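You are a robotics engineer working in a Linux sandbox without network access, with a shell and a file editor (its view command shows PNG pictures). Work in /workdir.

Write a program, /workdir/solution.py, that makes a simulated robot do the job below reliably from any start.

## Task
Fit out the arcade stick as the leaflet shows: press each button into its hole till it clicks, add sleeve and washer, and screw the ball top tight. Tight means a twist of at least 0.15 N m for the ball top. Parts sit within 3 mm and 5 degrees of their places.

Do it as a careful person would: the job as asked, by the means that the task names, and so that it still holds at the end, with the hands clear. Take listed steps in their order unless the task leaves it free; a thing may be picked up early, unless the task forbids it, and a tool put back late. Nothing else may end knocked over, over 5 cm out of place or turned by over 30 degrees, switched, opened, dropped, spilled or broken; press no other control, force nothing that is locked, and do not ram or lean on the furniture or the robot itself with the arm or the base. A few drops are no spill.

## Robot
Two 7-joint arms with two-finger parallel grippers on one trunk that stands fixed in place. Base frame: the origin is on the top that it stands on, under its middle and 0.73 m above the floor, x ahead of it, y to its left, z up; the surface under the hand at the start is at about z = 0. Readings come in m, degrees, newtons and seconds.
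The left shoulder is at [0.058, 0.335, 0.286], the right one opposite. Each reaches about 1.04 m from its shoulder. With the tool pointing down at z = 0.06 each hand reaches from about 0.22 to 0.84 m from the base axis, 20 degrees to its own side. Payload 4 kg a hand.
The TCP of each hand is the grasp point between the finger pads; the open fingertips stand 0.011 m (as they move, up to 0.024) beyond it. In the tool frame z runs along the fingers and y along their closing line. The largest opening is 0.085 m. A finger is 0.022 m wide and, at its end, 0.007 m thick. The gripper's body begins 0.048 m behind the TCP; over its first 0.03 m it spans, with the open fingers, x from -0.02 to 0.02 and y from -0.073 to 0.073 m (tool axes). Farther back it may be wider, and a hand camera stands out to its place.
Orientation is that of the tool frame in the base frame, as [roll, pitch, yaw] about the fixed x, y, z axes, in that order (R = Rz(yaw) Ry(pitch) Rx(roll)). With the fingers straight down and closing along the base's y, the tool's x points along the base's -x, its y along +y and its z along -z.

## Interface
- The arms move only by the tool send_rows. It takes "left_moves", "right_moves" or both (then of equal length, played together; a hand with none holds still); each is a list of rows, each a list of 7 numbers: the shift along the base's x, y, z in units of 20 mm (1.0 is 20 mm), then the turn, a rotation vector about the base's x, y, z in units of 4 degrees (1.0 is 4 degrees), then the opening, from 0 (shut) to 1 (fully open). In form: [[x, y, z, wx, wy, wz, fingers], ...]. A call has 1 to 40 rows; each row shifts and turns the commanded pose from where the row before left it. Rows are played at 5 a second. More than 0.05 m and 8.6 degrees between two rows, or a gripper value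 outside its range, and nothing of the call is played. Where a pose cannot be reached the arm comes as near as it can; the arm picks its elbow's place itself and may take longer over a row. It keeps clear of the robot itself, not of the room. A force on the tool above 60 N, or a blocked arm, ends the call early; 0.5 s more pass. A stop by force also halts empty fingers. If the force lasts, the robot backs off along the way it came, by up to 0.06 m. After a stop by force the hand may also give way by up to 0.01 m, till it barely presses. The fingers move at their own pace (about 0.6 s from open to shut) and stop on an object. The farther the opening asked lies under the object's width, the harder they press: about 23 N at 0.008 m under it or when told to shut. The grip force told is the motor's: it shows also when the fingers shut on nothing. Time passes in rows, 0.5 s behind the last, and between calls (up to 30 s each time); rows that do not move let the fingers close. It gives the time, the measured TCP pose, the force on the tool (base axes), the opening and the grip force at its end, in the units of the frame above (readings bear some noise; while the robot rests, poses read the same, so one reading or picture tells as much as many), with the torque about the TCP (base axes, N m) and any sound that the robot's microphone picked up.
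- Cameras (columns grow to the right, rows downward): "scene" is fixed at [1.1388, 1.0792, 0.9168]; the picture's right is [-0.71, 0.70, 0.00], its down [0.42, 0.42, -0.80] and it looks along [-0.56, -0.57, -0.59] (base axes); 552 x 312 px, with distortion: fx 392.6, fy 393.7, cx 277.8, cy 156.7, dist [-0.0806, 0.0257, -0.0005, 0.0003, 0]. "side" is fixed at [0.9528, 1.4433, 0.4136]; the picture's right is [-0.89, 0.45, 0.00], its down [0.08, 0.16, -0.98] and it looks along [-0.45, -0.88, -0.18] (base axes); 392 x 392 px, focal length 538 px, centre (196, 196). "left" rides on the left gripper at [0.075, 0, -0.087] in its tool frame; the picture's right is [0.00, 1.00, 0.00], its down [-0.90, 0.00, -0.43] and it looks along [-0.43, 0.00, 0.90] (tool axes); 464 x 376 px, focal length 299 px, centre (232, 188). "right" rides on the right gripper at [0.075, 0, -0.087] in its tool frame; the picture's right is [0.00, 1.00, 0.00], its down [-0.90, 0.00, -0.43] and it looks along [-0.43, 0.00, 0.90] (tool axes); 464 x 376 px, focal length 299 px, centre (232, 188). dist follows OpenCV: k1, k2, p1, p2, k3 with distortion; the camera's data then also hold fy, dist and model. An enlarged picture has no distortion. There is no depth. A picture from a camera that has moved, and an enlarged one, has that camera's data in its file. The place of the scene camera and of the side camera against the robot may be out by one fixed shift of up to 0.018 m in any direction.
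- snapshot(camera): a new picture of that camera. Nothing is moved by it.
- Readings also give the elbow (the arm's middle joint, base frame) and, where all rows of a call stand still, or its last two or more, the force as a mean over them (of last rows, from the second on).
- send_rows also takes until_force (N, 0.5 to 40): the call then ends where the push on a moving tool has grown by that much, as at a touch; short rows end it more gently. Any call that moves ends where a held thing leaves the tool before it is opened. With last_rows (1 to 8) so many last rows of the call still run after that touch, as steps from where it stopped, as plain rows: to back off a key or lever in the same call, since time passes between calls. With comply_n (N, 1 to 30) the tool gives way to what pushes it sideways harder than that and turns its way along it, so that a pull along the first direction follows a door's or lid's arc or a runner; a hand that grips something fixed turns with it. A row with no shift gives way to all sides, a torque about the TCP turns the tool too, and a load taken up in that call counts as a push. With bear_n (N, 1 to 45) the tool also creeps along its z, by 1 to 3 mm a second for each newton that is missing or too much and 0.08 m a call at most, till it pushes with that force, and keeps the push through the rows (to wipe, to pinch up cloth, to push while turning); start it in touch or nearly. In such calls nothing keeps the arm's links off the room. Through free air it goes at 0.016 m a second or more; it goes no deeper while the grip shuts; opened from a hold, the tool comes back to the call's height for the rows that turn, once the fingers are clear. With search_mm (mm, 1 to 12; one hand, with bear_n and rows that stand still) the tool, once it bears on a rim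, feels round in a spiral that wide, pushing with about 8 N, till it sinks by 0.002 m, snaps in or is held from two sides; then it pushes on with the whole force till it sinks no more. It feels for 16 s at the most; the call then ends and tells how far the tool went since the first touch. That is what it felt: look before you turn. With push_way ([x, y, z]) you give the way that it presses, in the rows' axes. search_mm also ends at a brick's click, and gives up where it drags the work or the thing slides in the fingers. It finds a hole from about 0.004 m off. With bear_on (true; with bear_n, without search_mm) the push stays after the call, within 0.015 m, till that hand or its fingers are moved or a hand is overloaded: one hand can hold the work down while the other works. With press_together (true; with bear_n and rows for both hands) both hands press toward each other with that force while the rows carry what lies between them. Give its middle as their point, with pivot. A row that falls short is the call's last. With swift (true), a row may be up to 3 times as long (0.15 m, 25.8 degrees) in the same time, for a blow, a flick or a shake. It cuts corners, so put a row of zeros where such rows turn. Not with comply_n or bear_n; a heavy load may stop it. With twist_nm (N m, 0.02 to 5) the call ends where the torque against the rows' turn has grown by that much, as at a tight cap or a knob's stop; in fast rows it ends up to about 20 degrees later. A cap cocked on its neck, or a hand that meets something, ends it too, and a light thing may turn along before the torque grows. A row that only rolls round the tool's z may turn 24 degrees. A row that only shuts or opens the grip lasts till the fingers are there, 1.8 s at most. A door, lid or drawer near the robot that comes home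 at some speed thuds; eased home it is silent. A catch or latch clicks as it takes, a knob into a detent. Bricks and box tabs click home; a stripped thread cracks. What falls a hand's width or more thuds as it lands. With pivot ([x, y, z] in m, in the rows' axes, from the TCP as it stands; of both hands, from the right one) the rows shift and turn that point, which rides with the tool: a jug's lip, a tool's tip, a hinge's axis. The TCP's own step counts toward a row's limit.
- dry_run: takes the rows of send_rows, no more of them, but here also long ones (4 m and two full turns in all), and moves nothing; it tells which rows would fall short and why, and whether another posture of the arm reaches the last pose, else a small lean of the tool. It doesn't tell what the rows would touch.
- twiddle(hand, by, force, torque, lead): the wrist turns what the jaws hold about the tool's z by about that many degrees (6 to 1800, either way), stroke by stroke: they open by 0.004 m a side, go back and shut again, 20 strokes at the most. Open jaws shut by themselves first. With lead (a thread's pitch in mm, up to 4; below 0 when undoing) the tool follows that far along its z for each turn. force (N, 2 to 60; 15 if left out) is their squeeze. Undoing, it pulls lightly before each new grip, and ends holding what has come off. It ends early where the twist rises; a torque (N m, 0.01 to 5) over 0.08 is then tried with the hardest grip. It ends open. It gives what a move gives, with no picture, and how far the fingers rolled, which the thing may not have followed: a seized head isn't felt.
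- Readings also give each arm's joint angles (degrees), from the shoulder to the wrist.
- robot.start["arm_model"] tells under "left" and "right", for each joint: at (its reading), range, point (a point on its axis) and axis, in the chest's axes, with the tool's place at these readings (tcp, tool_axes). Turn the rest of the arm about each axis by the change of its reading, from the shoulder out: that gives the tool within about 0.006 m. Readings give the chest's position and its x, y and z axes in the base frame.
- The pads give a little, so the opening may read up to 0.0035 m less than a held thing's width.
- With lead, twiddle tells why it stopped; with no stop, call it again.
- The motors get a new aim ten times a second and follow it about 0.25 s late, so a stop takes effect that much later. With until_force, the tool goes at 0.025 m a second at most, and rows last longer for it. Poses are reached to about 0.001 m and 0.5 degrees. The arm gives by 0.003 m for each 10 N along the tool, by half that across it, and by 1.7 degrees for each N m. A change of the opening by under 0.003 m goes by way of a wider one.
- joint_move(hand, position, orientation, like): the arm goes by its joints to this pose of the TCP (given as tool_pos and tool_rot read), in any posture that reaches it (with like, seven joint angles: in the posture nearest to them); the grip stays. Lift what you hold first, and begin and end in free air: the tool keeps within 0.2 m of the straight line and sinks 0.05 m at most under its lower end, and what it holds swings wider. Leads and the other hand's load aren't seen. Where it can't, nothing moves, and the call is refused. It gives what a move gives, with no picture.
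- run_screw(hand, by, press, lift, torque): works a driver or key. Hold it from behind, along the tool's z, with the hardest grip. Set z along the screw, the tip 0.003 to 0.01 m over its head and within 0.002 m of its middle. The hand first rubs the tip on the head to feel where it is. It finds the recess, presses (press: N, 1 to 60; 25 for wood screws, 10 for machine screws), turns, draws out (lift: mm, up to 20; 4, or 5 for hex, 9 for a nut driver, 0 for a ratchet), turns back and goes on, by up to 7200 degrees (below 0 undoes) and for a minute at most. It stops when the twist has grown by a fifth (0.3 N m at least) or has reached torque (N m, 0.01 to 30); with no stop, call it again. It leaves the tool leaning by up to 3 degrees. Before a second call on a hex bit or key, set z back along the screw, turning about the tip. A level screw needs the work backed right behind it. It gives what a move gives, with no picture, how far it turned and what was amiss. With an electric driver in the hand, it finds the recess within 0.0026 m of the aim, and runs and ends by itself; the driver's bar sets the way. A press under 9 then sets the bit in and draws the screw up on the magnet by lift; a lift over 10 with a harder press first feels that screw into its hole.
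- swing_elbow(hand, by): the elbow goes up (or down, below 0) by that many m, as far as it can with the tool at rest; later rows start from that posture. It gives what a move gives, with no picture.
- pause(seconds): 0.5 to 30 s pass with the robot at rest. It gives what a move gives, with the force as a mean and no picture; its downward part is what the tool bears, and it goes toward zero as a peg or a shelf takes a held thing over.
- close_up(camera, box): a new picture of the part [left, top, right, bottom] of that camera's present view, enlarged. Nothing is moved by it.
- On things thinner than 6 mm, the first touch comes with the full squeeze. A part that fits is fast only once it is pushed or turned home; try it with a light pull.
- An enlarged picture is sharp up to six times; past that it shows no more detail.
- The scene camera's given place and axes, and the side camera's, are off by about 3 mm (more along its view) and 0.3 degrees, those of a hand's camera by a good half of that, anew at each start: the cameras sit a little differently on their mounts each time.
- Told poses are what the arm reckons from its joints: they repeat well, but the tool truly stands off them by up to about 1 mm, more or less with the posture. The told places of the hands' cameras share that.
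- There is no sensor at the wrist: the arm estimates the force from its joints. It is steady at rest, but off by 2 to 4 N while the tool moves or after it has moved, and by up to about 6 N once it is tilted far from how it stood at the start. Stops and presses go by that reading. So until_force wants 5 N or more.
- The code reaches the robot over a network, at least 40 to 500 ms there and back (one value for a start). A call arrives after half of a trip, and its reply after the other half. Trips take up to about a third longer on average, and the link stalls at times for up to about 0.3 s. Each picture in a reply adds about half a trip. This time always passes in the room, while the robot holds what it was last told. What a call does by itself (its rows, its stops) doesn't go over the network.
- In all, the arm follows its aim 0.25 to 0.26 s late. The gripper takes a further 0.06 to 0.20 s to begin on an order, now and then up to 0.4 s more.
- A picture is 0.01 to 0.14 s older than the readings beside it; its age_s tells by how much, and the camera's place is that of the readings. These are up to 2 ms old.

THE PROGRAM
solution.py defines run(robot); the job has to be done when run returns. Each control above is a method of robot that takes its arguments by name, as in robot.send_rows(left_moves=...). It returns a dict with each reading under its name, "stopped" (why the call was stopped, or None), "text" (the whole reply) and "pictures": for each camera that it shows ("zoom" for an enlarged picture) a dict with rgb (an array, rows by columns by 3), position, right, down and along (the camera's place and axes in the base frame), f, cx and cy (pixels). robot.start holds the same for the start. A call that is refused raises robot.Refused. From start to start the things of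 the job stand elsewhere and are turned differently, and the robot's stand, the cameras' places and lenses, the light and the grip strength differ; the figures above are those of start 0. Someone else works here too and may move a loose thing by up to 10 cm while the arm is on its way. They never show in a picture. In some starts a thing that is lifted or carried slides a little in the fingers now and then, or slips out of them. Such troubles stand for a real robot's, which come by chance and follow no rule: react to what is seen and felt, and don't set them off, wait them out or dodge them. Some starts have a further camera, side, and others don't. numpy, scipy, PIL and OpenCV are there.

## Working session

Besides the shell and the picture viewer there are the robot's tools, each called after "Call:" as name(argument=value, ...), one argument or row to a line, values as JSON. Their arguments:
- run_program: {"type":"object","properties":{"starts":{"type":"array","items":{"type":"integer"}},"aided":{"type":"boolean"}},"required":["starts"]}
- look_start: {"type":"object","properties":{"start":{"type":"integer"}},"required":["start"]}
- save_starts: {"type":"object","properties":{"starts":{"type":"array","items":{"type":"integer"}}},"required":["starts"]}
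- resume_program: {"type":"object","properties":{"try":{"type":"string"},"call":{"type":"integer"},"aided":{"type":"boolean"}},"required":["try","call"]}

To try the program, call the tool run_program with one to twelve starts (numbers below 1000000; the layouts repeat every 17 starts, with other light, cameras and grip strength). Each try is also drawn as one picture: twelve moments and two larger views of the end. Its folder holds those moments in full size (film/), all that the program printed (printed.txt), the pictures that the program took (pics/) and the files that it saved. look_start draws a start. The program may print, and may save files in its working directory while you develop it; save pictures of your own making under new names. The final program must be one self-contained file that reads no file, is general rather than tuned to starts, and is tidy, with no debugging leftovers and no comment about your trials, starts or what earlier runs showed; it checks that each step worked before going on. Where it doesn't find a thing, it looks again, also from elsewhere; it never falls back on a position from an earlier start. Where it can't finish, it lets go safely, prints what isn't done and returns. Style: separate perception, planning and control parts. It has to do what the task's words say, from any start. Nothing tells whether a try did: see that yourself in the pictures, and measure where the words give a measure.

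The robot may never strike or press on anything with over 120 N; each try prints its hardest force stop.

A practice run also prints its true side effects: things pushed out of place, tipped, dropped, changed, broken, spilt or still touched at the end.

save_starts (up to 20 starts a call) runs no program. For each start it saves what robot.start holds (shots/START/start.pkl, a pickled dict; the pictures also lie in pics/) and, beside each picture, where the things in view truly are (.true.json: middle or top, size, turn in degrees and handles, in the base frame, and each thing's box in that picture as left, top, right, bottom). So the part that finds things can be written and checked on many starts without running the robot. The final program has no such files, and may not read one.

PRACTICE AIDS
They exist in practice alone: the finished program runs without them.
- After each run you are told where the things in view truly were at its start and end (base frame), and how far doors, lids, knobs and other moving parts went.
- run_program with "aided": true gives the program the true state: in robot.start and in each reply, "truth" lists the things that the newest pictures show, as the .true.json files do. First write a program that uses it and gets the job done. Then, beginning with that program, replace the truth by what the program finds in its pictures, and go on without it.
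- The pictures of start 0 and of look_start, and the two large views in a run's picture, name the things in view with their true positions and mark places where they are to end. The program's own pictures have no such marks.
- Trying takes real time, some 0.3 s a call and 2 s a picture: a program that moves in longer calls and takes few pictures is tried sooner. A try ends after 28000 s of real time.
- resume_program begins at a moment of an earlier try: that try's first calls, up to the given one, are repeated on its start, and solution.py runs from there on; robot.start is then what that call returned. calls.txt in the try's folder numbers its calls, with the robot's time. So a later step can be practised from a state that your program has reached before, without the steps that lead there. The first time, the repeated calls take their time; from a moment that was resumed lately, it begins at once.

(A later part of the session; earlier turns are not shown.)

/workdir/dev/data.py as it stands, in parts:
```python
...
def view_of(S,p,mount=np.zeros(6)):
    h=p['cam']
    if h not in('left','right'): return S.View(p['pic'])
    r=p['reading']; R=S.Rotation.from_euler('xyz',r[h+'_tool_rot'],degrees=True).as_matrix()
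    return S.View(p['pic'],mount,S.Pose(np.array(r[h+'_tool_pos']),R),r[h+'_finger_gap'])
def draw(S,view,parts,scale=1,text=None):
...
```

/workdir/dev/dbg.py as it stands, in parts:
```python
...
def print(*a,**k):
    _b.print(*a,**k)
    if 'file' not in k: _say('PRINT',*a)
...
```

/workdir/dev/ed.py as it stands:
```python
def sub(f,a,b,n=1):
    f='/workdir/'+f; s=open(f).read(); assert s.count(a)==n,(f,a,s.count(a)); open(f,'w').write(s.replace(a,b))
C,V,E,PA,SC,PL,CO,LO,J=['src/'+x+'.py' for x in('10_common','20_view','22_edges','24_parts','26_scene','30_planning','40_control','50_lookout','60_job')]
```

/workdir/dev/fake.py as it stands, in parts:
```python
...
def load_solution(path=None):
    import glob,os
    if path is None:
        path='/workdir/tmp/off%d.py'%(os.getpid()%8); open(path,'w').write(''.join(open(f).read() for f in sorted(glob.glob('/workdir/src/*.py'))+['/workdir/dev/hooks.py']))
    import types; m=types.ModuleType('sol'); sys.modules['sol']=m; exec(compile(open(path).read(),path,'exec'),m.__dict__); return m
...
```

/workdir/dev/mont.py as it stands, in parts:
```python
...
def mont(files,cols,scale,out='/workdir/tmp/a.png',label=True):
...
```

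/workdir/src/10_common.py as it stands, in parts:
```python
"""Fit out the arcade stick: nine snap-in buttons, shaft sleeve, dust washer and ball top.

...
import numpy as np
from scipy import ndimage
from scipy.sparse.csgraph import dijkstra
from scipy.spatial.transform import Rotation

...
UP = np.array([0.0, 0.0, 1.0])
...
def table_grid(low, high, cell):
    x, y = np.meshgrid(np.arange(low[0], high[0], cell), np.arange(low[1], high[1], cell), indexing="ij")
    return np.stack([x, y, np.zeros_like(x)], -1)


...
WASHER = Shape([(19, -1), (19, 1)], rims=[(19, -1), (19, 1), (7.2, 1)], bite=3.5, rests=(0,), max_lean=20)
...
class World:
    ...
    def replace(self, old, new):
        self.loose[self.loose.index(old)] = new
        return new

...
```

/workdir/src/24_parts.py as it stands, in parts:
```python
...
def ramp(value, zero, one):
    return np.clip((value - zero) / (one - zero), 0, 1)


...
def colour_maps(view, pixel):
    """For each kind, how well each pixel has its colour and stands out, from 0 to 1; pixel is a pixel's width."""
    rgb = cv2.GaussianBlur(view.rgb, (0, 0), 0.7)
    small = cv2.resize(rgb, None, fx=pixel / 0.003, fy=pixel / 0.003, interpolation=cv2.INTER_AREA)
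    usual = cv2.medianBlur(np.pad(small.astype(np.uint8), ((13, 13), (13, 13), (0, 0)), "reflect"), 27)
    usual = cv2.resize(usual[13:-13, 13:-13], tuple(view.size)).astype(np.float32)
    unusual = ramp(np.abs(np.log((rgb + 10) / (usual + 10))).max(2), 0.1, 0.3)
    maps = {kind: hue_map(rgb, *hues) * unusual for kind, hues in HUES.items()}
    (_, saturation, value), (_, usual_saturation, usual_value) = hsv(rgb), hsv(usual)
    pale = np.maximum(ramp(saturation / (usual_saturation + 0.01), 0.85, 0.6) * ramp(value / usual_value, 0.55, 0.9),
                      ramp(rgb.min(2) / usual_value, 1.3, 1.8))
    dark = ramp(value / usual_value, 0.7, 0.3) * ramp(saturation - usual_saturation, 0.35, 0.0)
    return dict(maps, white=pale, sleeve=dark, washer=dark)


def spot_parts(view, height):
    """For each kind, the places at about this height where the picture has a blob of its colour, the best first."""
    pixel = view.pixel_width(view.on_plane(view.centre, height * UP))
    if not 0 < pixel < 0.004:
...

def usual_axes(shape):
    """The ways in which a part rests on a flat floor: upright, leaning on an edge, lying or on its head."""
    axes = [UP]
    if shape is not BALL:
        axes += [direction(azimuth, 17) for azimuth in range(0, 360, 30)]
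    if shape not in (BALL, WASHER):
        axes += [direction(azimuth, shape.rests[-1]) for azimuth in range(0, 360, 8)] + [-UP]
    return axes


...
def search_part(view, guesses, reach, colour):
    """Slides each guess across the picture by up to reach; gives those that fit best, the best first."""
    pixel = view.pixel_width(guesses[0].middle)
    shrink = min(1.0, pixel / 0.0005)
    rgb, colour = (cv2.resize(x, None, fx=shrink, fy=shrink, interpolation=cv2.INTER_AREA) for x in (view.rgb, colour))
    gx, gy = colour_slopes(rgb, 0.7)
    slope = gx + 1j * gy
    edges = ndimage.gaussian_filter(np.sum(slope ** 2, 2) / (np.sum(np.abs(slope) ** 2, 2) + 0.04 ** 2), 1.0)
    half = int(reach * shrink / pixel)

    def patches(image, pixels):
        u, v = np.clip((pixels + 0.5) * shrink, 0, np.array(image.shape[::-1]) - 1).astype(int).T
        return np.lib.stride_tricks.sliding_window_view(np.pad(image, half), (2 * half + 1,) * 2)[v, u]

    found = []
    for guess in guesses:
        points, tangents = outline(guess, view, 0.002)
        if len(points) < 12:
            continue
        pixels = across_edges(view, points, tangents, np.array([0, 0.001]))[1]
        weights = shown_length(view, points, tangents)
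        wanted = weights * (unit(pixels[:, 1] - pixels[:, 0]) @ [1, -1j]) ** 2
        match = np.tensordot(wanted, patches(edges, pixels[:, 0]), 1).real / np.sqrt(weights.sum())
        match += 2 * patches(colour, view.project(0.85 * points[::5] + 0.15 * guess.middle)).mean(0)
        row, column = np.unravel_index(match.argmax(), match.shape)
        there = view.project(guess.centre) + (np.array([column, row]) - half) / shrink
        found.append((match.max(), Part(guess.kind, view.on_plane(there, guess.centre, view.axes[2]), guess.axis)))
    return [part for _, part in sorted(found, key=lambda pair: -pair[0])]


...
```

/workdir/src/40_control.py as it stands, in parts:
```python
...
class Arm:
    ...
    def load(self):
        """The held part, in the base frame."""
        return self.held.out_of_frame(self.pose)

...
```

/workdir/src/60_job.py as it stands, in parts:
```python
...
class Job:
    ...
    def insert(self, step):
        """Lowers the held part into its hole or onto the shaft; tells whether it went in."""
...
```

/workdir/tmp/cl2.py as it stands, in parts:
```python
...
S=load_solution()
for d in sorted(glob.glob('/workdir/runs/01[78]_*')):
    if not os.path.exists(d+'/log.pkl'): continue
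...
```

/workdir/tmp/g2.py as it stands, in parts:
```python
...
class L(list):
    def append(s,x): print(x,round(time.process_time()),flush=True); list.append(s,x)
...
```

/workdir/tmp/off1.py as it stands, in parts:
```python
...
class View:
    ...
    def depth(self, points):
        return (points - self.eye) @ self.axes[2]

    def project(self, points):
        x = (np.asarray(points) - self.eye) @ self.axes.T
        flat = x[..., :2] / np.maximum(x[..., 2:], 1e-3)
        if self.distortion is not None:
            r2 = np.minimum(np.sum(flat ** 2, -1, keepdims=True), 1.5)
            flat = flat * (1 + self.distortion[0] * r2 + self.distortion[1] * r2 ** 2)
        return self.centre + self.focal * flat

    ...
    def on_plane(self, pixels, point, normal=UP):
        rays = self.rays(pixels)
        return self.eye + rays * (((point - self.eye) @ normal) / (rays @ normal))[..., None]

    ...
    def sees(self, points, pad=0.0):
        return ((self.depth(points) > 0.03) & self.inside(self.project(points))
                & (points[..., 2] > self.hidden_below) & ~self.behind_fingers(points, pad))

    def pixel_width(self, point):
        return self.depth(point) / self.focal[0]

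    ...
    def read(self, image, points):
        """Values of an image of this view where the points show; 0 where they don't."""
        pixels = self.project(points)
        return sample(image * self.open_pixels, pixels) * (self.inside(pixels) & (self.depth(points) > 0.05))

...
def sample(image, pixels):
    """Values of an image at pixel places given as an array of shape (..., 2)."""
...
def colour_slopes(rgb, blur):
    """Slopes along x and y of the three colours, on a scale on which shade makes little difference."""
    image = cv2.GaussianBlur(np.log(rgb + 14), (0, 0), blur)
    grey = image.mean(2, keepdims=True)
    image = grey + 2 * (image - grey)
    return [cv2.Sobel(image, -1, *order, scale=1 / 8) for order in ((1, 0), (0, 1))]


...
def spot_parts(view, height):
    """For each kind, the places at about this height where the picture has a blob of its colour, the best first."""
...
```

```bash
cd /workdir; cat dev/cases.py dev/data.py dev/mont.py; for r in 49 50 51 47; do python3 - $r <<'P'
import pickle,sys,numpy as np
L=pickle.load(open(f'runs/018_start{sys.argv[1]}/log.pkl','rb'))
last=None
for p in L['pics']:
    t=[t for t in (p['truth'] or []) if t['name']=='dust washer']
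    if t:
        k=(tuple(t[0]['centre']),t[0]['tilt'])
        if last is None or np.linalg.norm(np.subtract(k[0],last[0]))>0.004: print(sys.argv[1],p['n'],k)
        last=k
P
done
```

```text
"""Close-ups from traced runs, with what was asked and the truth."""
import sys,re; sys.path.insert(0,'/workdir/dev')
from data import *
from fake import *
def nums(s): return np.array([float(x) for x in re.findall(r'-?\d+\.?\d*(?:e-?\d+)?',s)])
def cases(S,runs,what):
    for d in runs:
        L=pickle.load(open(f'{d}/log.pkl','rb')); P={p['n']:p for p in L['pics']}; mount={'left':np.zeros(6),'right':np.zeros(6)}; n=0; case=None; step=None
        for l in open(f'{d}/calls.log'):
            if l[0].isdigit(): n=int(l.split()[0]); continue
            if '# case' in l:
                x=nums(l); case=S.Pose(x[:3]/1000,S.turn(np.radians(x[3:6])))
                if 'mount' in l: m=nums(l.split('mount')[1]); mount[P[n]['cam']]=np.r_[m[:3]/1000,np.radians(m[3:])]
            if '>> attempt' in l: step=eval(l.split('attempt')[1])
            if re.search(what,l) and n in P:
                p=P[n]; p=dict(p,pic=dict(p['pic'],rgb=cv2.imread(f"{d}/p{n:03d}.png")[:,:,::-1].copy()))
                yield dict(run=d.split('/')[-1],n=n,line=l.strip(),view=view_of(S,p,mount[p['cam']]),truth=S.true_parts(p['truth'] or []),case=case,step=step)
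def traced(): return sorted(d for d in glob.glob('/workdir/runs/01[1-9]_*')+glob.glob('/workdir/runs/0[2-9]*') if __import__('os').path.exists(d+'/log.pkl') and __import__('os').path.exists(d+'/calls.log'))
import pickle,glob,cv2,numpy as np,sys
sys.path.insert(0,'/workdir/dev')
from mont import mont
np.set_printoptions(precision=4,suppress=True,linewidth=200)
def load_run(d):
    L=pickle.load(open(f'{d}/log.pkl','rb'))
    for p in L['pics']:
        p['file']=f"{d}/p{p['n']:03d}.png"; p['pic']['rgb']=cv2.imread(p['file'])[:,:,::-1].copy()
    return L
def view_of(S,p,mount=np.zeros(6)):
    h=p['cam']
    if h not in('left','right'): return S.View(p['pic'])
    r=p['reading']; R=S.Rotation.from_euler('xyz',r[h+'_tool_rot'],degrees=True).as_matrix()
    return S.View(p['pic'],mount,S.Pose(np.array(r[h+'_tool_pos']),R),r[h+'_finger_gap'])
def draw(S,view,parts,scale=1,text=None):
    im=np.ascontiguousarray(np.clip(255*(view.rgb[:,:,::-1]/max(np.percentile(view.rgb,99),120))**0.8,0,255).astype(np.uint8))
    im=cv2.resize(im,None,fx=scale,fy=scale,interpolation=cv2.INTER_CUBIC if scale>1 else cv2.INTER_AREA)
    for p in parts:
        if p is None: continue
        for u,v in (view.project(S.outline(p,view,0.0012)[0])+0.5)*scale-0.5: cv2.circle(im,(int(u*16),int(v*16)),12,(0,255,255) if p.kind!='yellow' else (255,0,0),-1,cv2.LINE_AA,4)
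    if text: cv2.putText(im,text,(3,14),0,0.45,(255,255,255),1)
    return im
import sys,cv2,numpy as np
def mont(files,cols,scale,out='/workdir/tmp/a.png',label=True):
    ims=[cv2.imread(f) if isinstance(f,str) else f for f in files]
    H=max(i.shape[0] for i in ims); W=max(i.shape[1] for i in ims)
    t=[]
    for f,i in zip(files,ims):
        c=np.zeros((H,W,3),np.uint8); c[:i.shape[0],:i.shape[1]]=i
        c=cv2.resize(c,None,fx=scale,fy=scale,interpolation=cv2.INTER_CUBIC if scale>1 else cv2.INTER_AREA)
        if label and isinstance(f,str): cv2.putText(c,f.split('/')[-1][:-4],(3,14),0,0.45,(0,255,255),1)
        t.append(c)
    while len(t)%cols: t.append(np.zeros_like(t[0]))
    cv2.imwrite(out,np.vstack([np.hstack(t[r:r+cols]) for r in range(0,len(t),cols)]))
if __name__=='__main__':
    mont(sys.argv[4:],int(sys.argv[2]),float(sys.argv[3]),'/workdir/tmp/'+sys.argv[1]+'.png')
49 3 ((0.422, 0.076, 0.016), 0)
49 951 ((0.421, 0.075, 0.112), 3)
49 959 ((0.535, 0.603, 0.001), 180)
49 978 ((0.528, 0.602, 0.001), 180)
50 3 ((0.457, 0.111, 0.016), 0)
50 2348 ((0.457, 0.111, 0.113), 2)
50 2356 ((0.702, 0.484, 0.063), 13)
51 5 ((0.422, 0.147, 0.016), 0)
51 1675 ((0.422, 0.146, 0.111), 3)
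51 1683 ((0.654, 0.435, 0.059), 0)
47 4 ((0.422, 0.076, 0.016), 0)
47 991 ((0.422, 0.076, 0.112), 1)
47 999 ((0.297, 0.233, 0.007), 180)
```

```bash
cd /workdir; cat dev/fake.py | head -40; cat > tmp/w1.py <<'P'
import sys; sys.path.insert(0,'/workdir/dev')
from data import *
from fake import *
S=load()
ims=[]
for r,n0 in ((42,1100),(47,999),(49,959),(50,2356),(51,1683)):
    d=f'/workdir/runs/018_start{r}'
    L=pickle.load(open(d+'/log.pkl','rb')); k=0
    for p in L['pics']:
        if p['n']<n0 or p['zoom'] or p['cam'] not in('left','right'): continue
        t=[t for t in (p['truth'] or []) if t['name']=='dust washer']
        if not t: continue
        p['pic']['rgb']=cv2.imread(f"{d}/p{p['n']:03d}.png")[:,:,::-1].copy()
        v=view_of(S,p); c=np.array(t[0]['centre'])
        if not v.sees(c[None])[0]: continue
        u=v.project(c).astype(int); im=np.pad(draw(S,v,[]),((50,50),(50,50),(0,0)))[u[1]:u[1]+100,u[0]:u[0]+100]
        im=cv2.resize(im,None,fx=2,fy=2,interpolation=cv2.INTER_CUBIC)
        sp=S.spot_parts(v,0.02).get('washer',[]); dd=[np.linalg.norm(v.project(s)-v.project(c))*v.pixel_width(c)*1000 for s in sp]
        cv2.putText(im,f"{r} {p['n']} "+(f"#{np.argmin(dd)} {min(dd):.0f}mm" if dd else '-'),(3,14),0,0.45,(0,255,255),1); ims.append(im); k+=1
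        if k==7: break
    while k<7: ims.append(np.zeros((200,200,3),np.uint8)); k+=1
mont(ims,7,1)
P
python3 tmp/w1.py
```

```text
"""Kinematic stand-in for quick planner checks."""
import pickle,sys,numpy as np,time
def load_solution(path=None):
    import glob,os
    if path is None:
        path='/workdir/tmp/off%d.py'%(os.getpid()%8); open(path,'w').write(''.join(open(f).read() for f in sorted(glob.glob('/workdir/src/*.py'))+['/workdir/dev/hooks.py']))
    import types; m=types.ModuleType('sol'); sys.modules['sol']=m; exec(compile(open(path).read(),path,'exec'),m.__dict__); return m
def start_of(s):
    import json
    d=pickle.load(open(f'/workdir/shots/{s}/start.pkl','rb')); th={}
    import glob
    T=json.load(open(f'/workdir/shots/{s}/pics/000_scene.true.json'))['things']
    for f in glob.glob(f'/workdir/shots/{s}/pics/*.true.json'):
        for t in json.load(open(f))['things']:
            if t['name'] not in [x['name'] for x in T]: T.append(t)
    d['truth']=T; return d
class Fake:
    class Refused(Exception): pass
    def __init__(s,S,start):
        s.S=S; s.start=start_of(start); s.r=dict(s.start); s.r['text']=''; s.r['pictures']={}
    def joint_move(s,hand,position,orientation,like):
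        s.r=dict(s.r); s.r['t']+=1+np.abs(np.array(like)-s.r[hand+'_joint angles']).max()/20
        s.r[hand+'_tool_pos']=position; s.r[hand+'_tool_rot']=orientation; s.r[hand+'_joint angles']=like; return s.r
    def pic(s,c):
        if c not in('left','right'): return s.start['pictures'][c]
        S=s.S; R=S.Rotation.from_euler('xyz',s.r[c+'_tool_rot'],degrees=True).as_matrix(); A=S.CAMERA_AXES@R.T
        return dict(s.start['pictures'][c],position=s.r[c+'_tool_pos']+R@S.CAMERA_PLACE,right=A[0],down=A[1],along=A[2])
    def snapshot(s,camera): return dict(text='',pictures={camera:s.pic(camera)})
    def close_up(s,camera,box): return dict(text='',pictures={'zoom':s.pic(camera)})Traceback (most recent call last):
  File "/workdir/tmp/w1.py", line 4, in <module>
    S=load()
      ^^^^
NameError: name 'load' is not defined. Did you mean: 'float'?
```

```bash
cd /workdir; sed -i 's/S=load()/S=load_solution()/' tmp/w1.py; python3 tmp/w1.py
```

```text
(no output)
```

View /workdir/tmp/a.png

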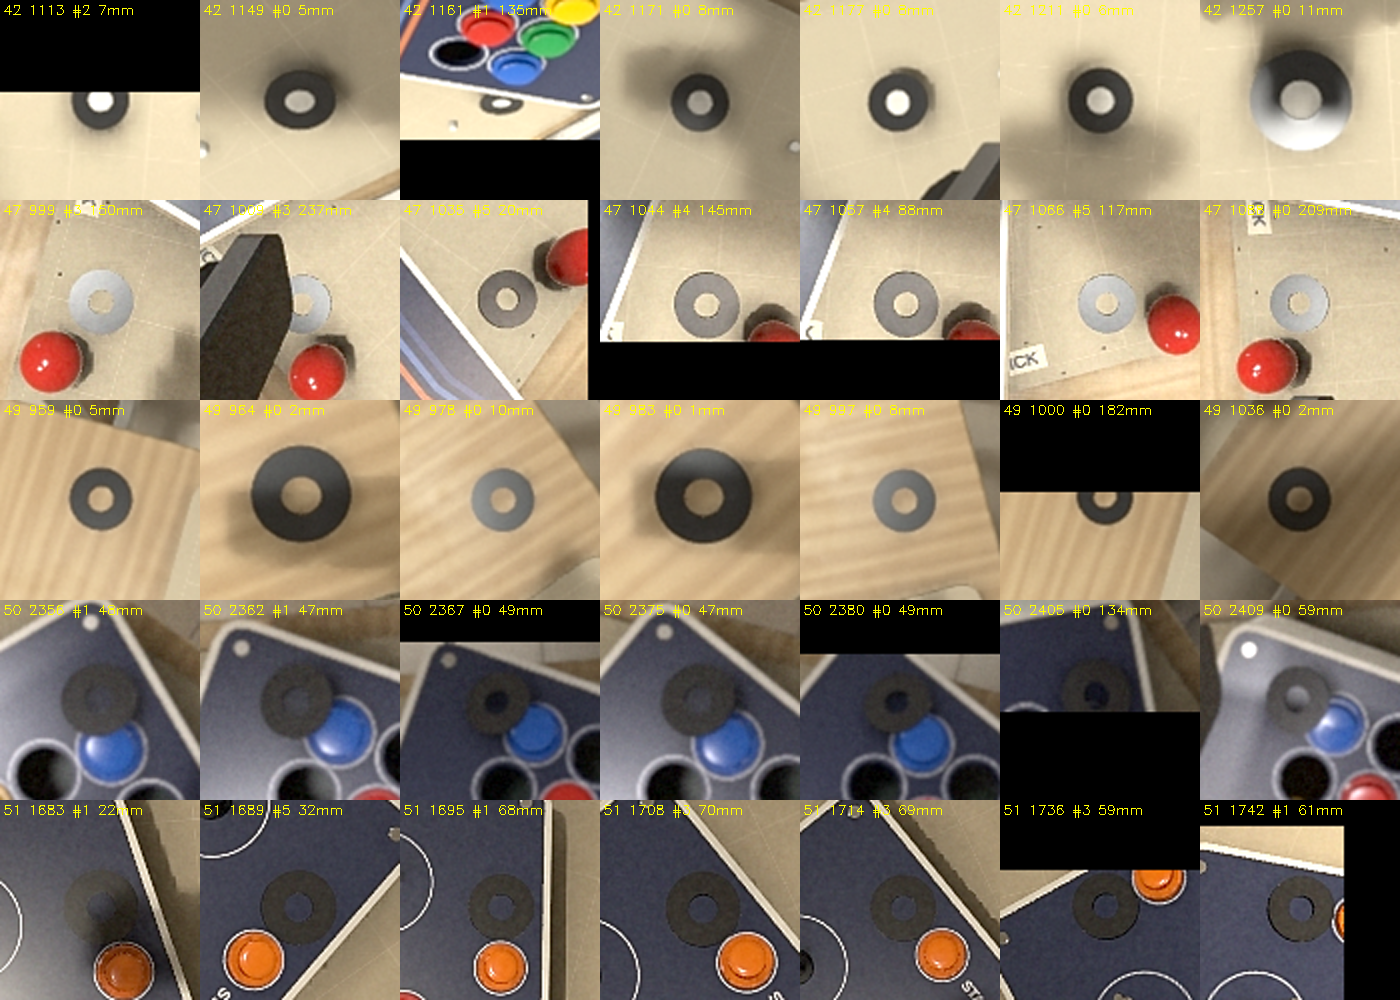

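```bash
cd /workdir; for r in 42 43 44 47 49 50 51; do echo == $r; grep -E "Step 10|step 10|Step 12|step 12" runs/018_start$r/printed.txt | uniq -c | head -20; done; cat > tmp/w2.py <<'P'
import sys; sys.path.insert(0,'/workdir/dev')
from data import *
from fake import *
S=load_solution()
ims=[]
for r in (42,43,47,49,50,51):
    d=f'/workdir/runs/018_start{r}'
    L=pickle.load(open(d+'/log.pkl','rb')); k=0
    n0=None
    for l in open(d+'/calls.log'):
        if l[0].isdigit(): n=int(l.split()[0])
        if 'Step 10' in l and 'DROP' in l: n0=n
    if n0 is None: continue
    for p in L['pics']:
        if p['n']<n0 or p['zoom'] or p['cam'] not in('left','right'): continue
        t=[t for t in (p['truth'] or []) if t['name']=='shaft sleeve']
        if not t: continue
        p['pic']['rgb']=cv2.imread(f"{d}/p{p['n']:03d}.png")[:,:,::-1].copy()
        v=view_of(S,p); c=np.array(t[0]['centre'])
        if not v.sees(c[None])[0]: continue
        print(r,p['n'],c,t[0]['tilt'])
        u=v.project(c).astype(int); im=np.pad(draw(S,v,[]),((50,50),(50,50),(0,0)))[u[1]:u[1]+100,u[0]:u[0]+100]
        im=cv2.resize(im,None,fx=2,fy=2,interpolation=cv2.INTER_CUBIC)
        sp=S.spot_parts(v,0.02).get('sleeve',[]); dd=[np.linalg.norm(v.project(s)-v.project(c))*v.pixel_width(c)*1000 for s in sp]
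        cv2.putText(im,f"{r} {p['n']} "+(f"#{np.argmin(dd)} {min(dd):.0f}mm" if dd else '-'),(3,14),0,0.45,(0,255,255),1); ims.append(im); k+=1
        if k==7: break
    while k<7: ims.append(np.zeros((200,200,3),np.uint8)); k+=1
mont(ims,7,1)
P
python3 tmp/w2.py
```

```text
== 42
      1 Step 10 (sleeve): DROP at [178.  20.], slipped out.
      1 == step 10 sleeve ok calls 91
      1 Step 12 (ball): DROP at [-75.  97.], slipped out.
      1 == step 12 ball ok calls 161
== 43
      1 Step 10 (sleeve): DROP at [-167. -133.], slipped out.
      1 == step 10 sleeve ok calls 71
      1 Step 12 (ball): DROP at [-135. -130.], slipped out.
      2 Step 12 (ball): the part has moved.
      1 == step 12 ball ok calls 592
== 44
== 47
      1 Step 10 (sleeve): DROP at [ -4. 103.], slipped out.
      1 == step 10 sleeve ok calls 60
      1 Step 12 (ball): DROP at [-33.  85.], slipped out.
      2 Step 12 (ball): the part was not found.
      1 == step 12 ball FAILED calls 203
== 49
      1 Step 10 (sleeve): DROP at [-82.  33.], slipped out.
      1 == step 10 sleeve ok calls 95
      1 Step 12 (ball): DROP at [-144.  -25.], slipped out.
      1 Step 12 (ball): the part is not where it was.
      1 == step 12 ball ok calls 350
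== 50
      1 Step 10 (sleeve): DROP at [21. 85.], slipped out.
      1 Step 10 (sleeve): no arm can get hold of the part.
      1 == step 10 sleeve ok calls 93
      1 Step 12 (ball): DROP at [-54. -64.], slipped out.
      1 Step 12 (ball): the fingers did not close on the part.
      1 == step 12 ball ok calls 207
== 51
      1 Step 10 (sleeve): DROP at [-110.  -88.], slipped out.
      2 Step 10 (sleeve): the part has moved.
      2 Step 10 (sleeve): the part is not where it was.
      1 Step 10 (sleeve): the part has moved.
      3 Step 10 (sleeve): the part is not where it was.
      1 Step 10 (sleeve): the part has moved.
      3 Step 10 (sleeve): the part is not where it was.
      1 Step 10 (sleeve): the part has moved.
      1 Step 10 (sleeve): the part is not where it was.
      1 Step 10 (sleeve): no arm can get hold of the part.
      1 == step 10 sleeve FAILED calls 449
      1 Step 12 (ball): DROP at [97.  1.], slipped out.
      1 == step 12 ball ok calls 164
42 1211 [0.409 0.175 0.012] 90
42 1223 [0.409 0.175 0.012] 90
42 1237 [0.54  0.436 0.127] 1
42 1240 [0.54  0.437 0.113] 2
42 1250 [0.54  0.437 0.067] 2
42 1251 [0.54  0.437 0.067] 2
42 1273 [0.54  0.437 0.067] 2
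43 1959 [0.55  0.584 0.016] 0
43 1965 [0.55  0.584 0.016] 0
43 1979 [0.582 0.403 0.127] 0
43 1982 [0.583 0.402 0.114] 0
43 1989 [0.583 0.403 0.068] 0
43 1990 [0.583 0.403 0.068] 0
43 2011 [0.583 0.403 0.068] 0
47 939 [0.514 0.336 0.075] 0
47 945 [0.514 0.336 0.075] 0
47 950 [0.514 0.336 0.075] 0
47 965 [0.403 0.37  0.126] 1
47 968 [0.404 0.37  0.114] 1
47 975 [0.403 0.369 0.067] 1
47 976 [0.403 0.369 0.067] 1
49 864 [0.637 0.374 0.012] 90
49 878 [0.637 0.374 0.012] 90
49 909 [0.516 0.118 0.012] 90
49 925 [0.506 0.403 0.127] 4
49 928 [0.504 0.404 0.113] 3
49 935 [0.506 0.404 0.068] 0
49 936 [0.506 0.404 0.068] 0
50 2277 [0.604 0.488 0.064] 90
50 2291 [0.604 0.488 0.064] 90
50 2307 [0.604 0.488 0.064] 90
50 2322 [0.536 0.372 0.126] 0
50 2325 [0.536 0.37  0.113] 0
50 2333 [0.536 0.371 0.068] 0
50 2334 [0.536 0.371 0.068] 0
51 1236 [0.563 0.51  0.064] 90
51 1287 [0.563 0.51  0.064] 90
51 1333 [0.563 0.51  0.064] 90
51 1354 [0.563 0.51  0.064] 90
51 1390 [0.563 0.51  0.064] 90
51 1396 [0.563 0.51  0.064] 90
51 1442 [0.563 0.51  0.064] 90
```

View /workdir/tmp/a.png

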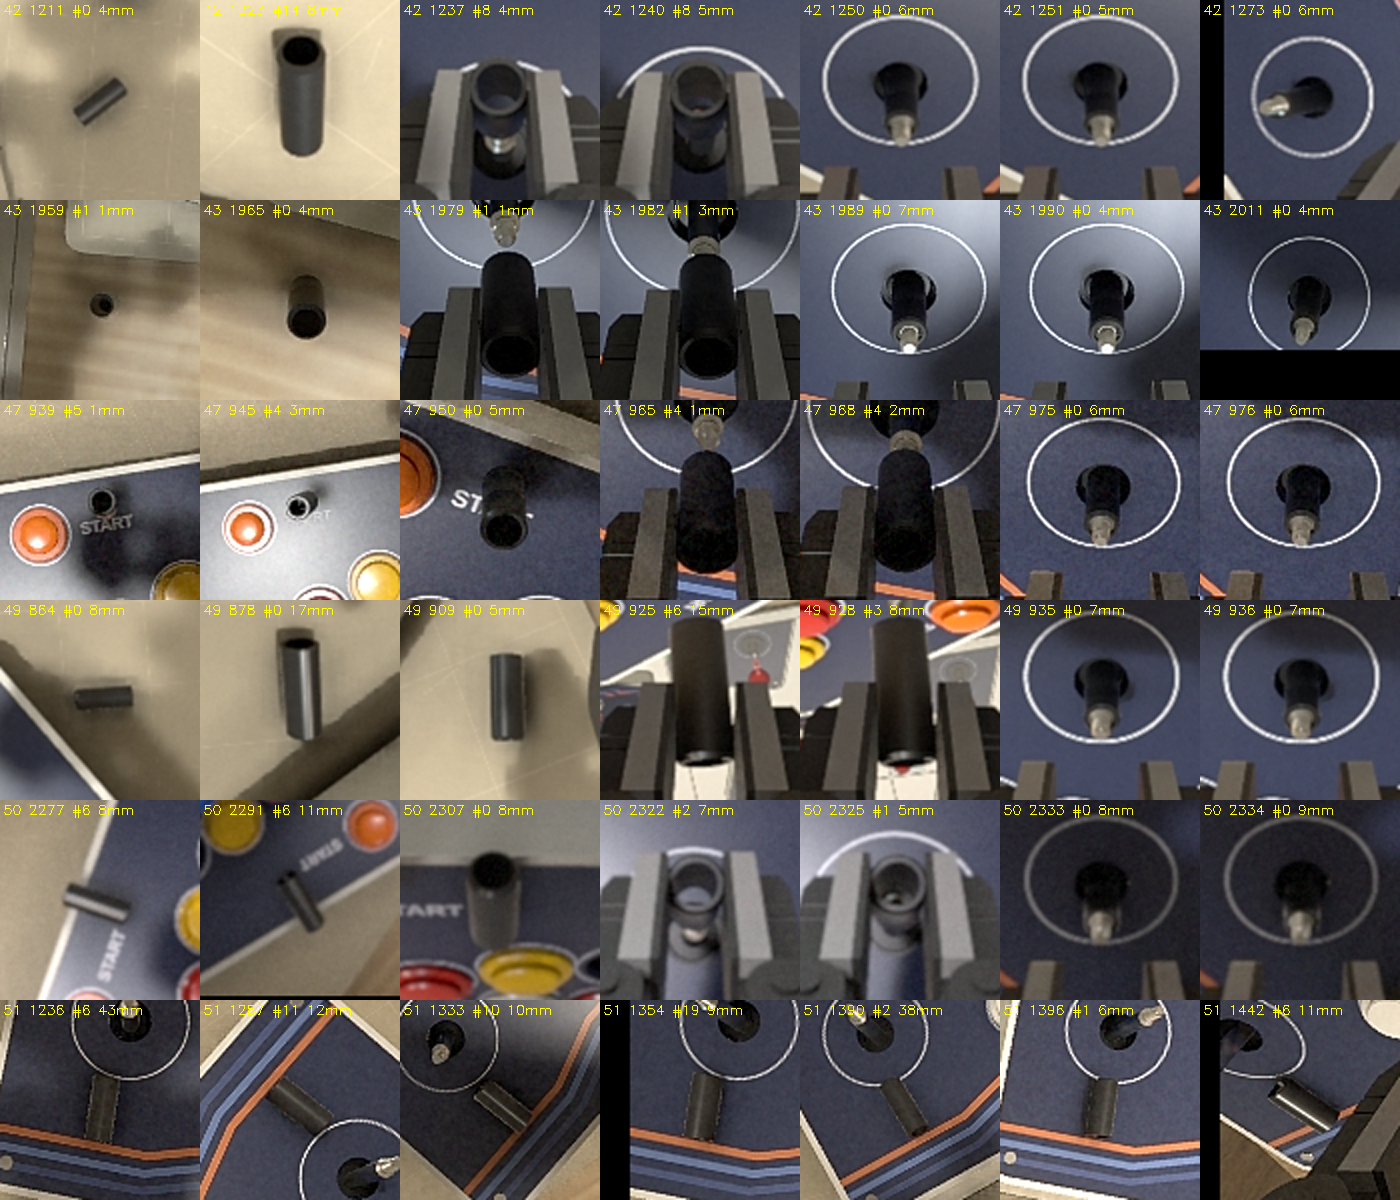

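```bash
cd /workdir; cp -r src src_bak_1030; cat dev/ed.py; python3 - <<'P'
import sys; sys.path.insert(0,'dev')
from ed import *
sub(PA,'''    dark = ramp(value / usual_value, 0.7, 0.3) * ramp(saturation - usual_saturation, 0.35, 0.0)
    return dict(maps, white=pale, sleeve=dark, washer=dark)
''','''    dark = ramp(value / usual_value, 0.7, 0.3) * ramp(saturation - usual_saturation, 0.35, 0.0)
    blue, usual_blue = (np.log((image[..., 2] + 10) / (image[..., 0] + 10)) for image in (rgb, usual))
    grey_on_blue = (ramp(usual_blue - blue, 0.08, 0.25) * ramp(usual_blue, 0.0, 0.12) * ramp(saturation, 0.36, 0.24)
                    * ramp(value / usual_value, 1.9, 1.3))
    black = np.maximum(dark, grey_on_blue)
    return dict(maps, white=pale, sleeve=black, washer=black)
''')
sub(PA,'''def usual_axes(shape):''','''def edge_field(rgb):
    """Complex numbers whose size tells how sure an edge is there, and whose angle is twice that of its normal."""
    gx, gy = colour_slopes(rgb, 0.7)
    slope = gx + 1j * gy
    return ndimage.gaussian_filter(np.sum(slope ** 2, 2) / (np.sum(np.abs(slope) ** 2, 2) + 0.04 ** 2), 1.0)


def spot_washers(view, height):
    """Places at about this height where the picture shows both rims of a washer, the best first."""
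    middle = view.on_plane(view.centre, height * UP)
    grid = table_grid(middle - 0.32, middle + 0.32, 0.001) + height * UP
    edges = edge_field(sample(view.rgb, view.project(grid))) * view.read(np.ones_like(view.open_pixels), grid)
    offsets = np.arange(-22, 23) + 1j * np.arange(-22, 23)[:, None]
    shares = []
    for radius in 1000 * WASHER.rims[1:, 0]:
        band = np.exp(-(np.abs(offsets) - radius) ** 2)
        shares.append(fftconvolve(edges, band / band.sum() * np.exp(-2j * np.angle(offsets)), "same").real)
    share = np.minimum(*shares)
    peaks = (share == ndimage.maximum_filter(share, 15)) & (share > 0.2)
    return list(grid[peaks][np.argsort(-share[peaks])])


def usual_axes(shape):''')
sub(PA,'''    gx, gy = colour_slopes(rgb, 0.7)
    slope = gx + 1j * gy
    edges = ndimage.gaussian_filter(np.sum(slope ** 2, 2) / (np.sum(np.abs(slope) ** 2, 2) + 0.04 ** 2), 1.0)
    half = int(reach * shrink / pixel)
''','''    edges, half = edge_field(rgb), int(reach * shrink / pixel)
''')
sub(C,'from scipy import ndimage\n','from scipy import ndimage\nfrom scipy.signal import fftconvolve\n')
P
cat > tmp/w3.py <<'P'
import sys,time; sys.path.insert(0,'/workdir/dev')
from data import *
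from fake import *
S=load_solution()
src=open('/workdir/src/24_parts.py').read()
f=src[src.index('def spot_washers'):src.index('def usual_axes')].replace('return list(grid[peaks][np.argsort(-share[peaks])])','o=np.argsort(-share[peaks]); return grid[peaks][o],share[peaks][o]').replace('> 0.2','> 0.1')
exec(f,S.__dict__)
import glob
for d in sorted(glob.glob('/workdir/runs/01[78]_*'))[int(sys.argv[1])::2]:
    L=pickle.load(open(d+'/log.pkl','rb')); out=[]
    ps=[p for p in L['pics'] if not p['zoom'] and p['cam'] in('left','right')]
    good=[]
    for p in ps:
        t=[t for t in (p['truth'] or []) if t['name']=='dust washer']
        if not t or t[0]['centre'][2]>0.07: continue
        p['pic']['rgb']=np.zeros((376,464,3),np.uint8); v=view_of(S,p); c=np.array(t[0]['centre'])
        if v.sees(c+np.array([[.02,0,0],[-.02,0,0],[0,.02,0],[0,-.02,0]])).all() and v.depth(c)>0.2 and v.depth(c)<0.5: good.append((p,c))
    for p,c in good[:2]+good[-30::5]:
        p['pic']['rgb']=cv2.imread(f"{d}/p{p['n']:03d}.png")[:,:,::-1].copy(); v=view_of(S,p)
        t0=time.process_time(); g,s=S.spot_washers(v,0.061 if c[2]>0.04 else 0.009); t0=time.process_time()-t0
        dd=np.array([np.linalg.norm(v.project(x)-v.project(c))*v.pixel_width(c)*1000 for x in g]).reshape(-1)
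        out.append(f"{p['n']}z{c[2]*1000:.0f}:{s[dd<6].max(initial=0):.2f}/{s[dd>=6].max(initial=0):.2f}")
    print(d[-11:],' '.join(out),'cpu %.2f'%t0,flush=True)
P
export OMP_NUM_THREADS=1 OPENBLAS_NUM_THREADS=1; seq 0 1 | xargs -n1 -P2 python3 tmp/w3.py
```

```text
def sub(f,a,b,n=1):
    f='/workdir/'+f; s=open(f).read(); assert s.count(a)==n,(f,a,s.count(a)); open(f,'w').write(s.replace(a,b))
C,V,E,PA,SC,PL,CO,LO,J=['src/'+x+'.py' for x in('10_common','20_view','22_edges','24_parts','26_scene','30_planning','40_control','50_lookout','60_job')]
017_start35 5z16:0.86/0.38 20z16:0.83/0.42 5z16:0.86/0.38 254z16:0.79/0.43 502z58:0.58/0.37 cpu 0.14
017_start36 3z16:0.87/0.44 19z16:0.83/0.37 3z16:0.87/0.44 417z16:0.83/0.40 468z59:0.44/0.55 cpu 0.15
017_start40 5z16:0.87/0.45 20z16:0.82/0.47 5z16:0.87/0.45 491z59:0.43/0.43 cpu 0.17
017_start37 3z16:0.89/0.44 20z16:0.85/0.44 311z16:0.88/0.35 463z16:0.89/0.41 565z16:0.88/0.43 634z16:0.85/0.48 794z16:0.89/0.45 912z16:0.88/0.48 cpu 0.15
017_start46 4z16:0.89/0.47 16z16:0.83/0.55 4z16:0.89/0.47 377z16:0.86/0.43 525z58:0.45/0.54 570z58:0.24/0.60 cpu 0.16
017_start45 5z16:0.89/0.47 27z16:0.88/0.62 5z16:0.89/0.47 413z16:0.82/0.38 658z58:0.51/0.25 cpu 0.15
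018_start42 3z16:0.88/0.48 19z16:0.86/0.45 1355z59:0.56/0.55 1455z59:0.40/0.59 1532z59:0.63/0.46 1603z59:0.41/0.58 1661z58:0.63/0.45 1752z1:0.89/0.58 cpu 0.13
018_start44 4z16:0.86/0.43 25z16:0.88/0.53 4z16:0.86/0.43 165z16:0.72/0.38 379z16:0.66/0.56 485z16:0.84/0.51 617z16:0.79/0.36 735z16:0.84/0.40 cpu 0.13
018_start49 3z16:0.90/0.55 19z16:0.87/0.51 183z16:0.71/0.68 359z16:0.84/0.47 943z16:0.78/0.35 997z1:0.86/0.31 1149z1:0.86/0.59 1361z1:0.90/0.52 cpu 0.13
018_start51 5z16:0.87/0.47 30z16:0.87/0.65 1708z59:0.75/0.48 1760z59:0.62/0.54 1846z59:0.77/0.51 1884z59:0.55/0.61 1933z59:0.46/0.43 2120z59:0.74/0.49 cpu 0.15Traceback (most recent call last):
  File "/workdir/tmp/w3.py", line 10, in <module>
    L=pickle.load(open(d+'/log.pkl','rb')); out=[]
                  ~~~~^^^^^^^^^^^^^^^^^^^
FileNotFoundError: [Errno 2] No such file or directory: '/workdir/runs/018_start38/log.pkl'
```

```bash
cd /workdir; python3 - <<'P'
import sys; sys.path.insert(0,'dev')
from ed import *
sub(PA,'''    shares = []
    for radius in 1000 * WASHER.rims[1:, 0]:
        band = np.exp(-(np.abs(offsets) - radius) ** 2)
        shares.append(fftconvolve(edges, band / band.sum() * np.exp(-2j * np.angle(offsets)), "same").real)
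    share = np.minimum(*shares)
''','''
    def round_edges(radius, width=1.0):
        band = np.exp(-((np.abs(offsets) - radius) / width) ** 2)
        return fftconvolve(edges, band / band.sum() * np.exp(-2j * np.angle(offsets)), "same").real

    outer, inner = 1000 * WASHER.rims[1:, 0]
    share = np.minimum(round_edges(outer), round_edges(inner)) - np.maximum(round_edges((outer + inner) / 2, 2.0), 0)
''')
P
sed -i "s#sorted(glob.glob('/workdir/runs/01\[78\]_\*'))#[x[:-8] for x in sorted(glob.glob('/workdir/runs/01[78]_*/log.pkl'))]#" tmp/w3.py
export OMP_NUM_THREADS=1 OPENBLAS_NUM_THREADS=1; seq 0 1 | xargs -n1 -P2 python3 tmp/w3.py
```

```text
017_start36 3z16:0.70/0.32 19z16:0.70/0.34 3z16:0.70/0.32 417z16:0.58/0.17 468z59:0.11/0.24 cpu 0.17
017_start35 5z16:0.66/0.30 20z16:0.67/0.32 5z16:0.66/0.30 254z16:0.77/0.19 502z58:0.35/0.22 cpu 0.16
017_start40 5z16:0.62/0.32 20z16:0.61/0.30 5z16:0.62/0.32 491z59:0.19/0.24 cpu 0.17
017_start37 3z16:0.72/0.31 20z16:0.66/0.30 311z16:0.71/0.17 463z16:0.72/0.17 565z16:0.74/0.34 634z16:0.65/0.34 794z16:0.66/0.16 912z16:0.74/0.34 cpu 0.15
017_start46 4z16:0.69/0.33 16z16:0.55/0.21 4z16:0.69/0.33 377z16:0.75/0.31 525z58:0.31/0.26 570z58:0.18/0.22 cpu 0.18
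017_start45 5z16:0.60/0.34 27z16:0.61/0.32 5z16:0.60/0.34 413z16:0.45/0.22 658z58:0.33/0.21 cpu 0.16
018_start43 4z16:0.67/0.31 20z16:0.65/0.35 1239z16:0.76/0.21 1496z16:0.73/0.32 1754z16:0.73/0.31 1996z16:0.76/0.37 2052z59:0.22/0.23 2497z59:0.20/0.25 cpu 0.19
018_start42 3z16:0.67/0.31 19z16:0.64/0.30 1355z59:0.45/0.16 1455z59:0.40/0.22 1532z59:0.43/0.21 1603z59:0.35/0.41 1661z58:0.43/0.17 1752z1:0.60/0.21 cpu 0.17
018_start47 4z16:0.64/0.30 19z16:0.68/0.31 1252z7:0.16/0.18 1305z7:0.68/0.21 1359z7:0.60/0.23 1440z7:0.15/0.20 1486z7:0.66/0.17 1627z7:0.72/0.19 cpu 0.16
018_start44 4z16:0.60/0.36 25z16:0.70/0.28 4z16:0.60/0.36 165z16:0.52/0.19 379z16:0.62/0.23 485z16:0.65/0.36 617z16:0.77/0.22 735z16:0.61/0.22 cpu 0.16
018_start49 3z16:0.59/0.35 19z16:0.63/0.30 183z16:0.68/0.21 359z16:0.62/0.32 943z16:0.71/0.25 997z1:0.67/0.17 1149z1:0.60/0.19 1361z1:0.52/0.18 cpu 0.16
018_start50 3z16:0.60/0.38 19z16:0.00/0.57 2172z16:0.00/0.15 2259z16:0.78/0.19 2362z63:0.32/0.29 2421z63:0.34/0.22 2518z63:0.27/0.23 2608z63:0.52/0.37 cpu 0.17
018_start51 5z16:0.65/0.34 30z16:0.71/0.29 1708z59:0.70/0.33 1760z59:0.55/0.40 1846z59:0.67/0.21 1884z59:0.38/0.29 1933z59:0.40/0.18 2120z59:0.69/0.39 cpu 0.19
```

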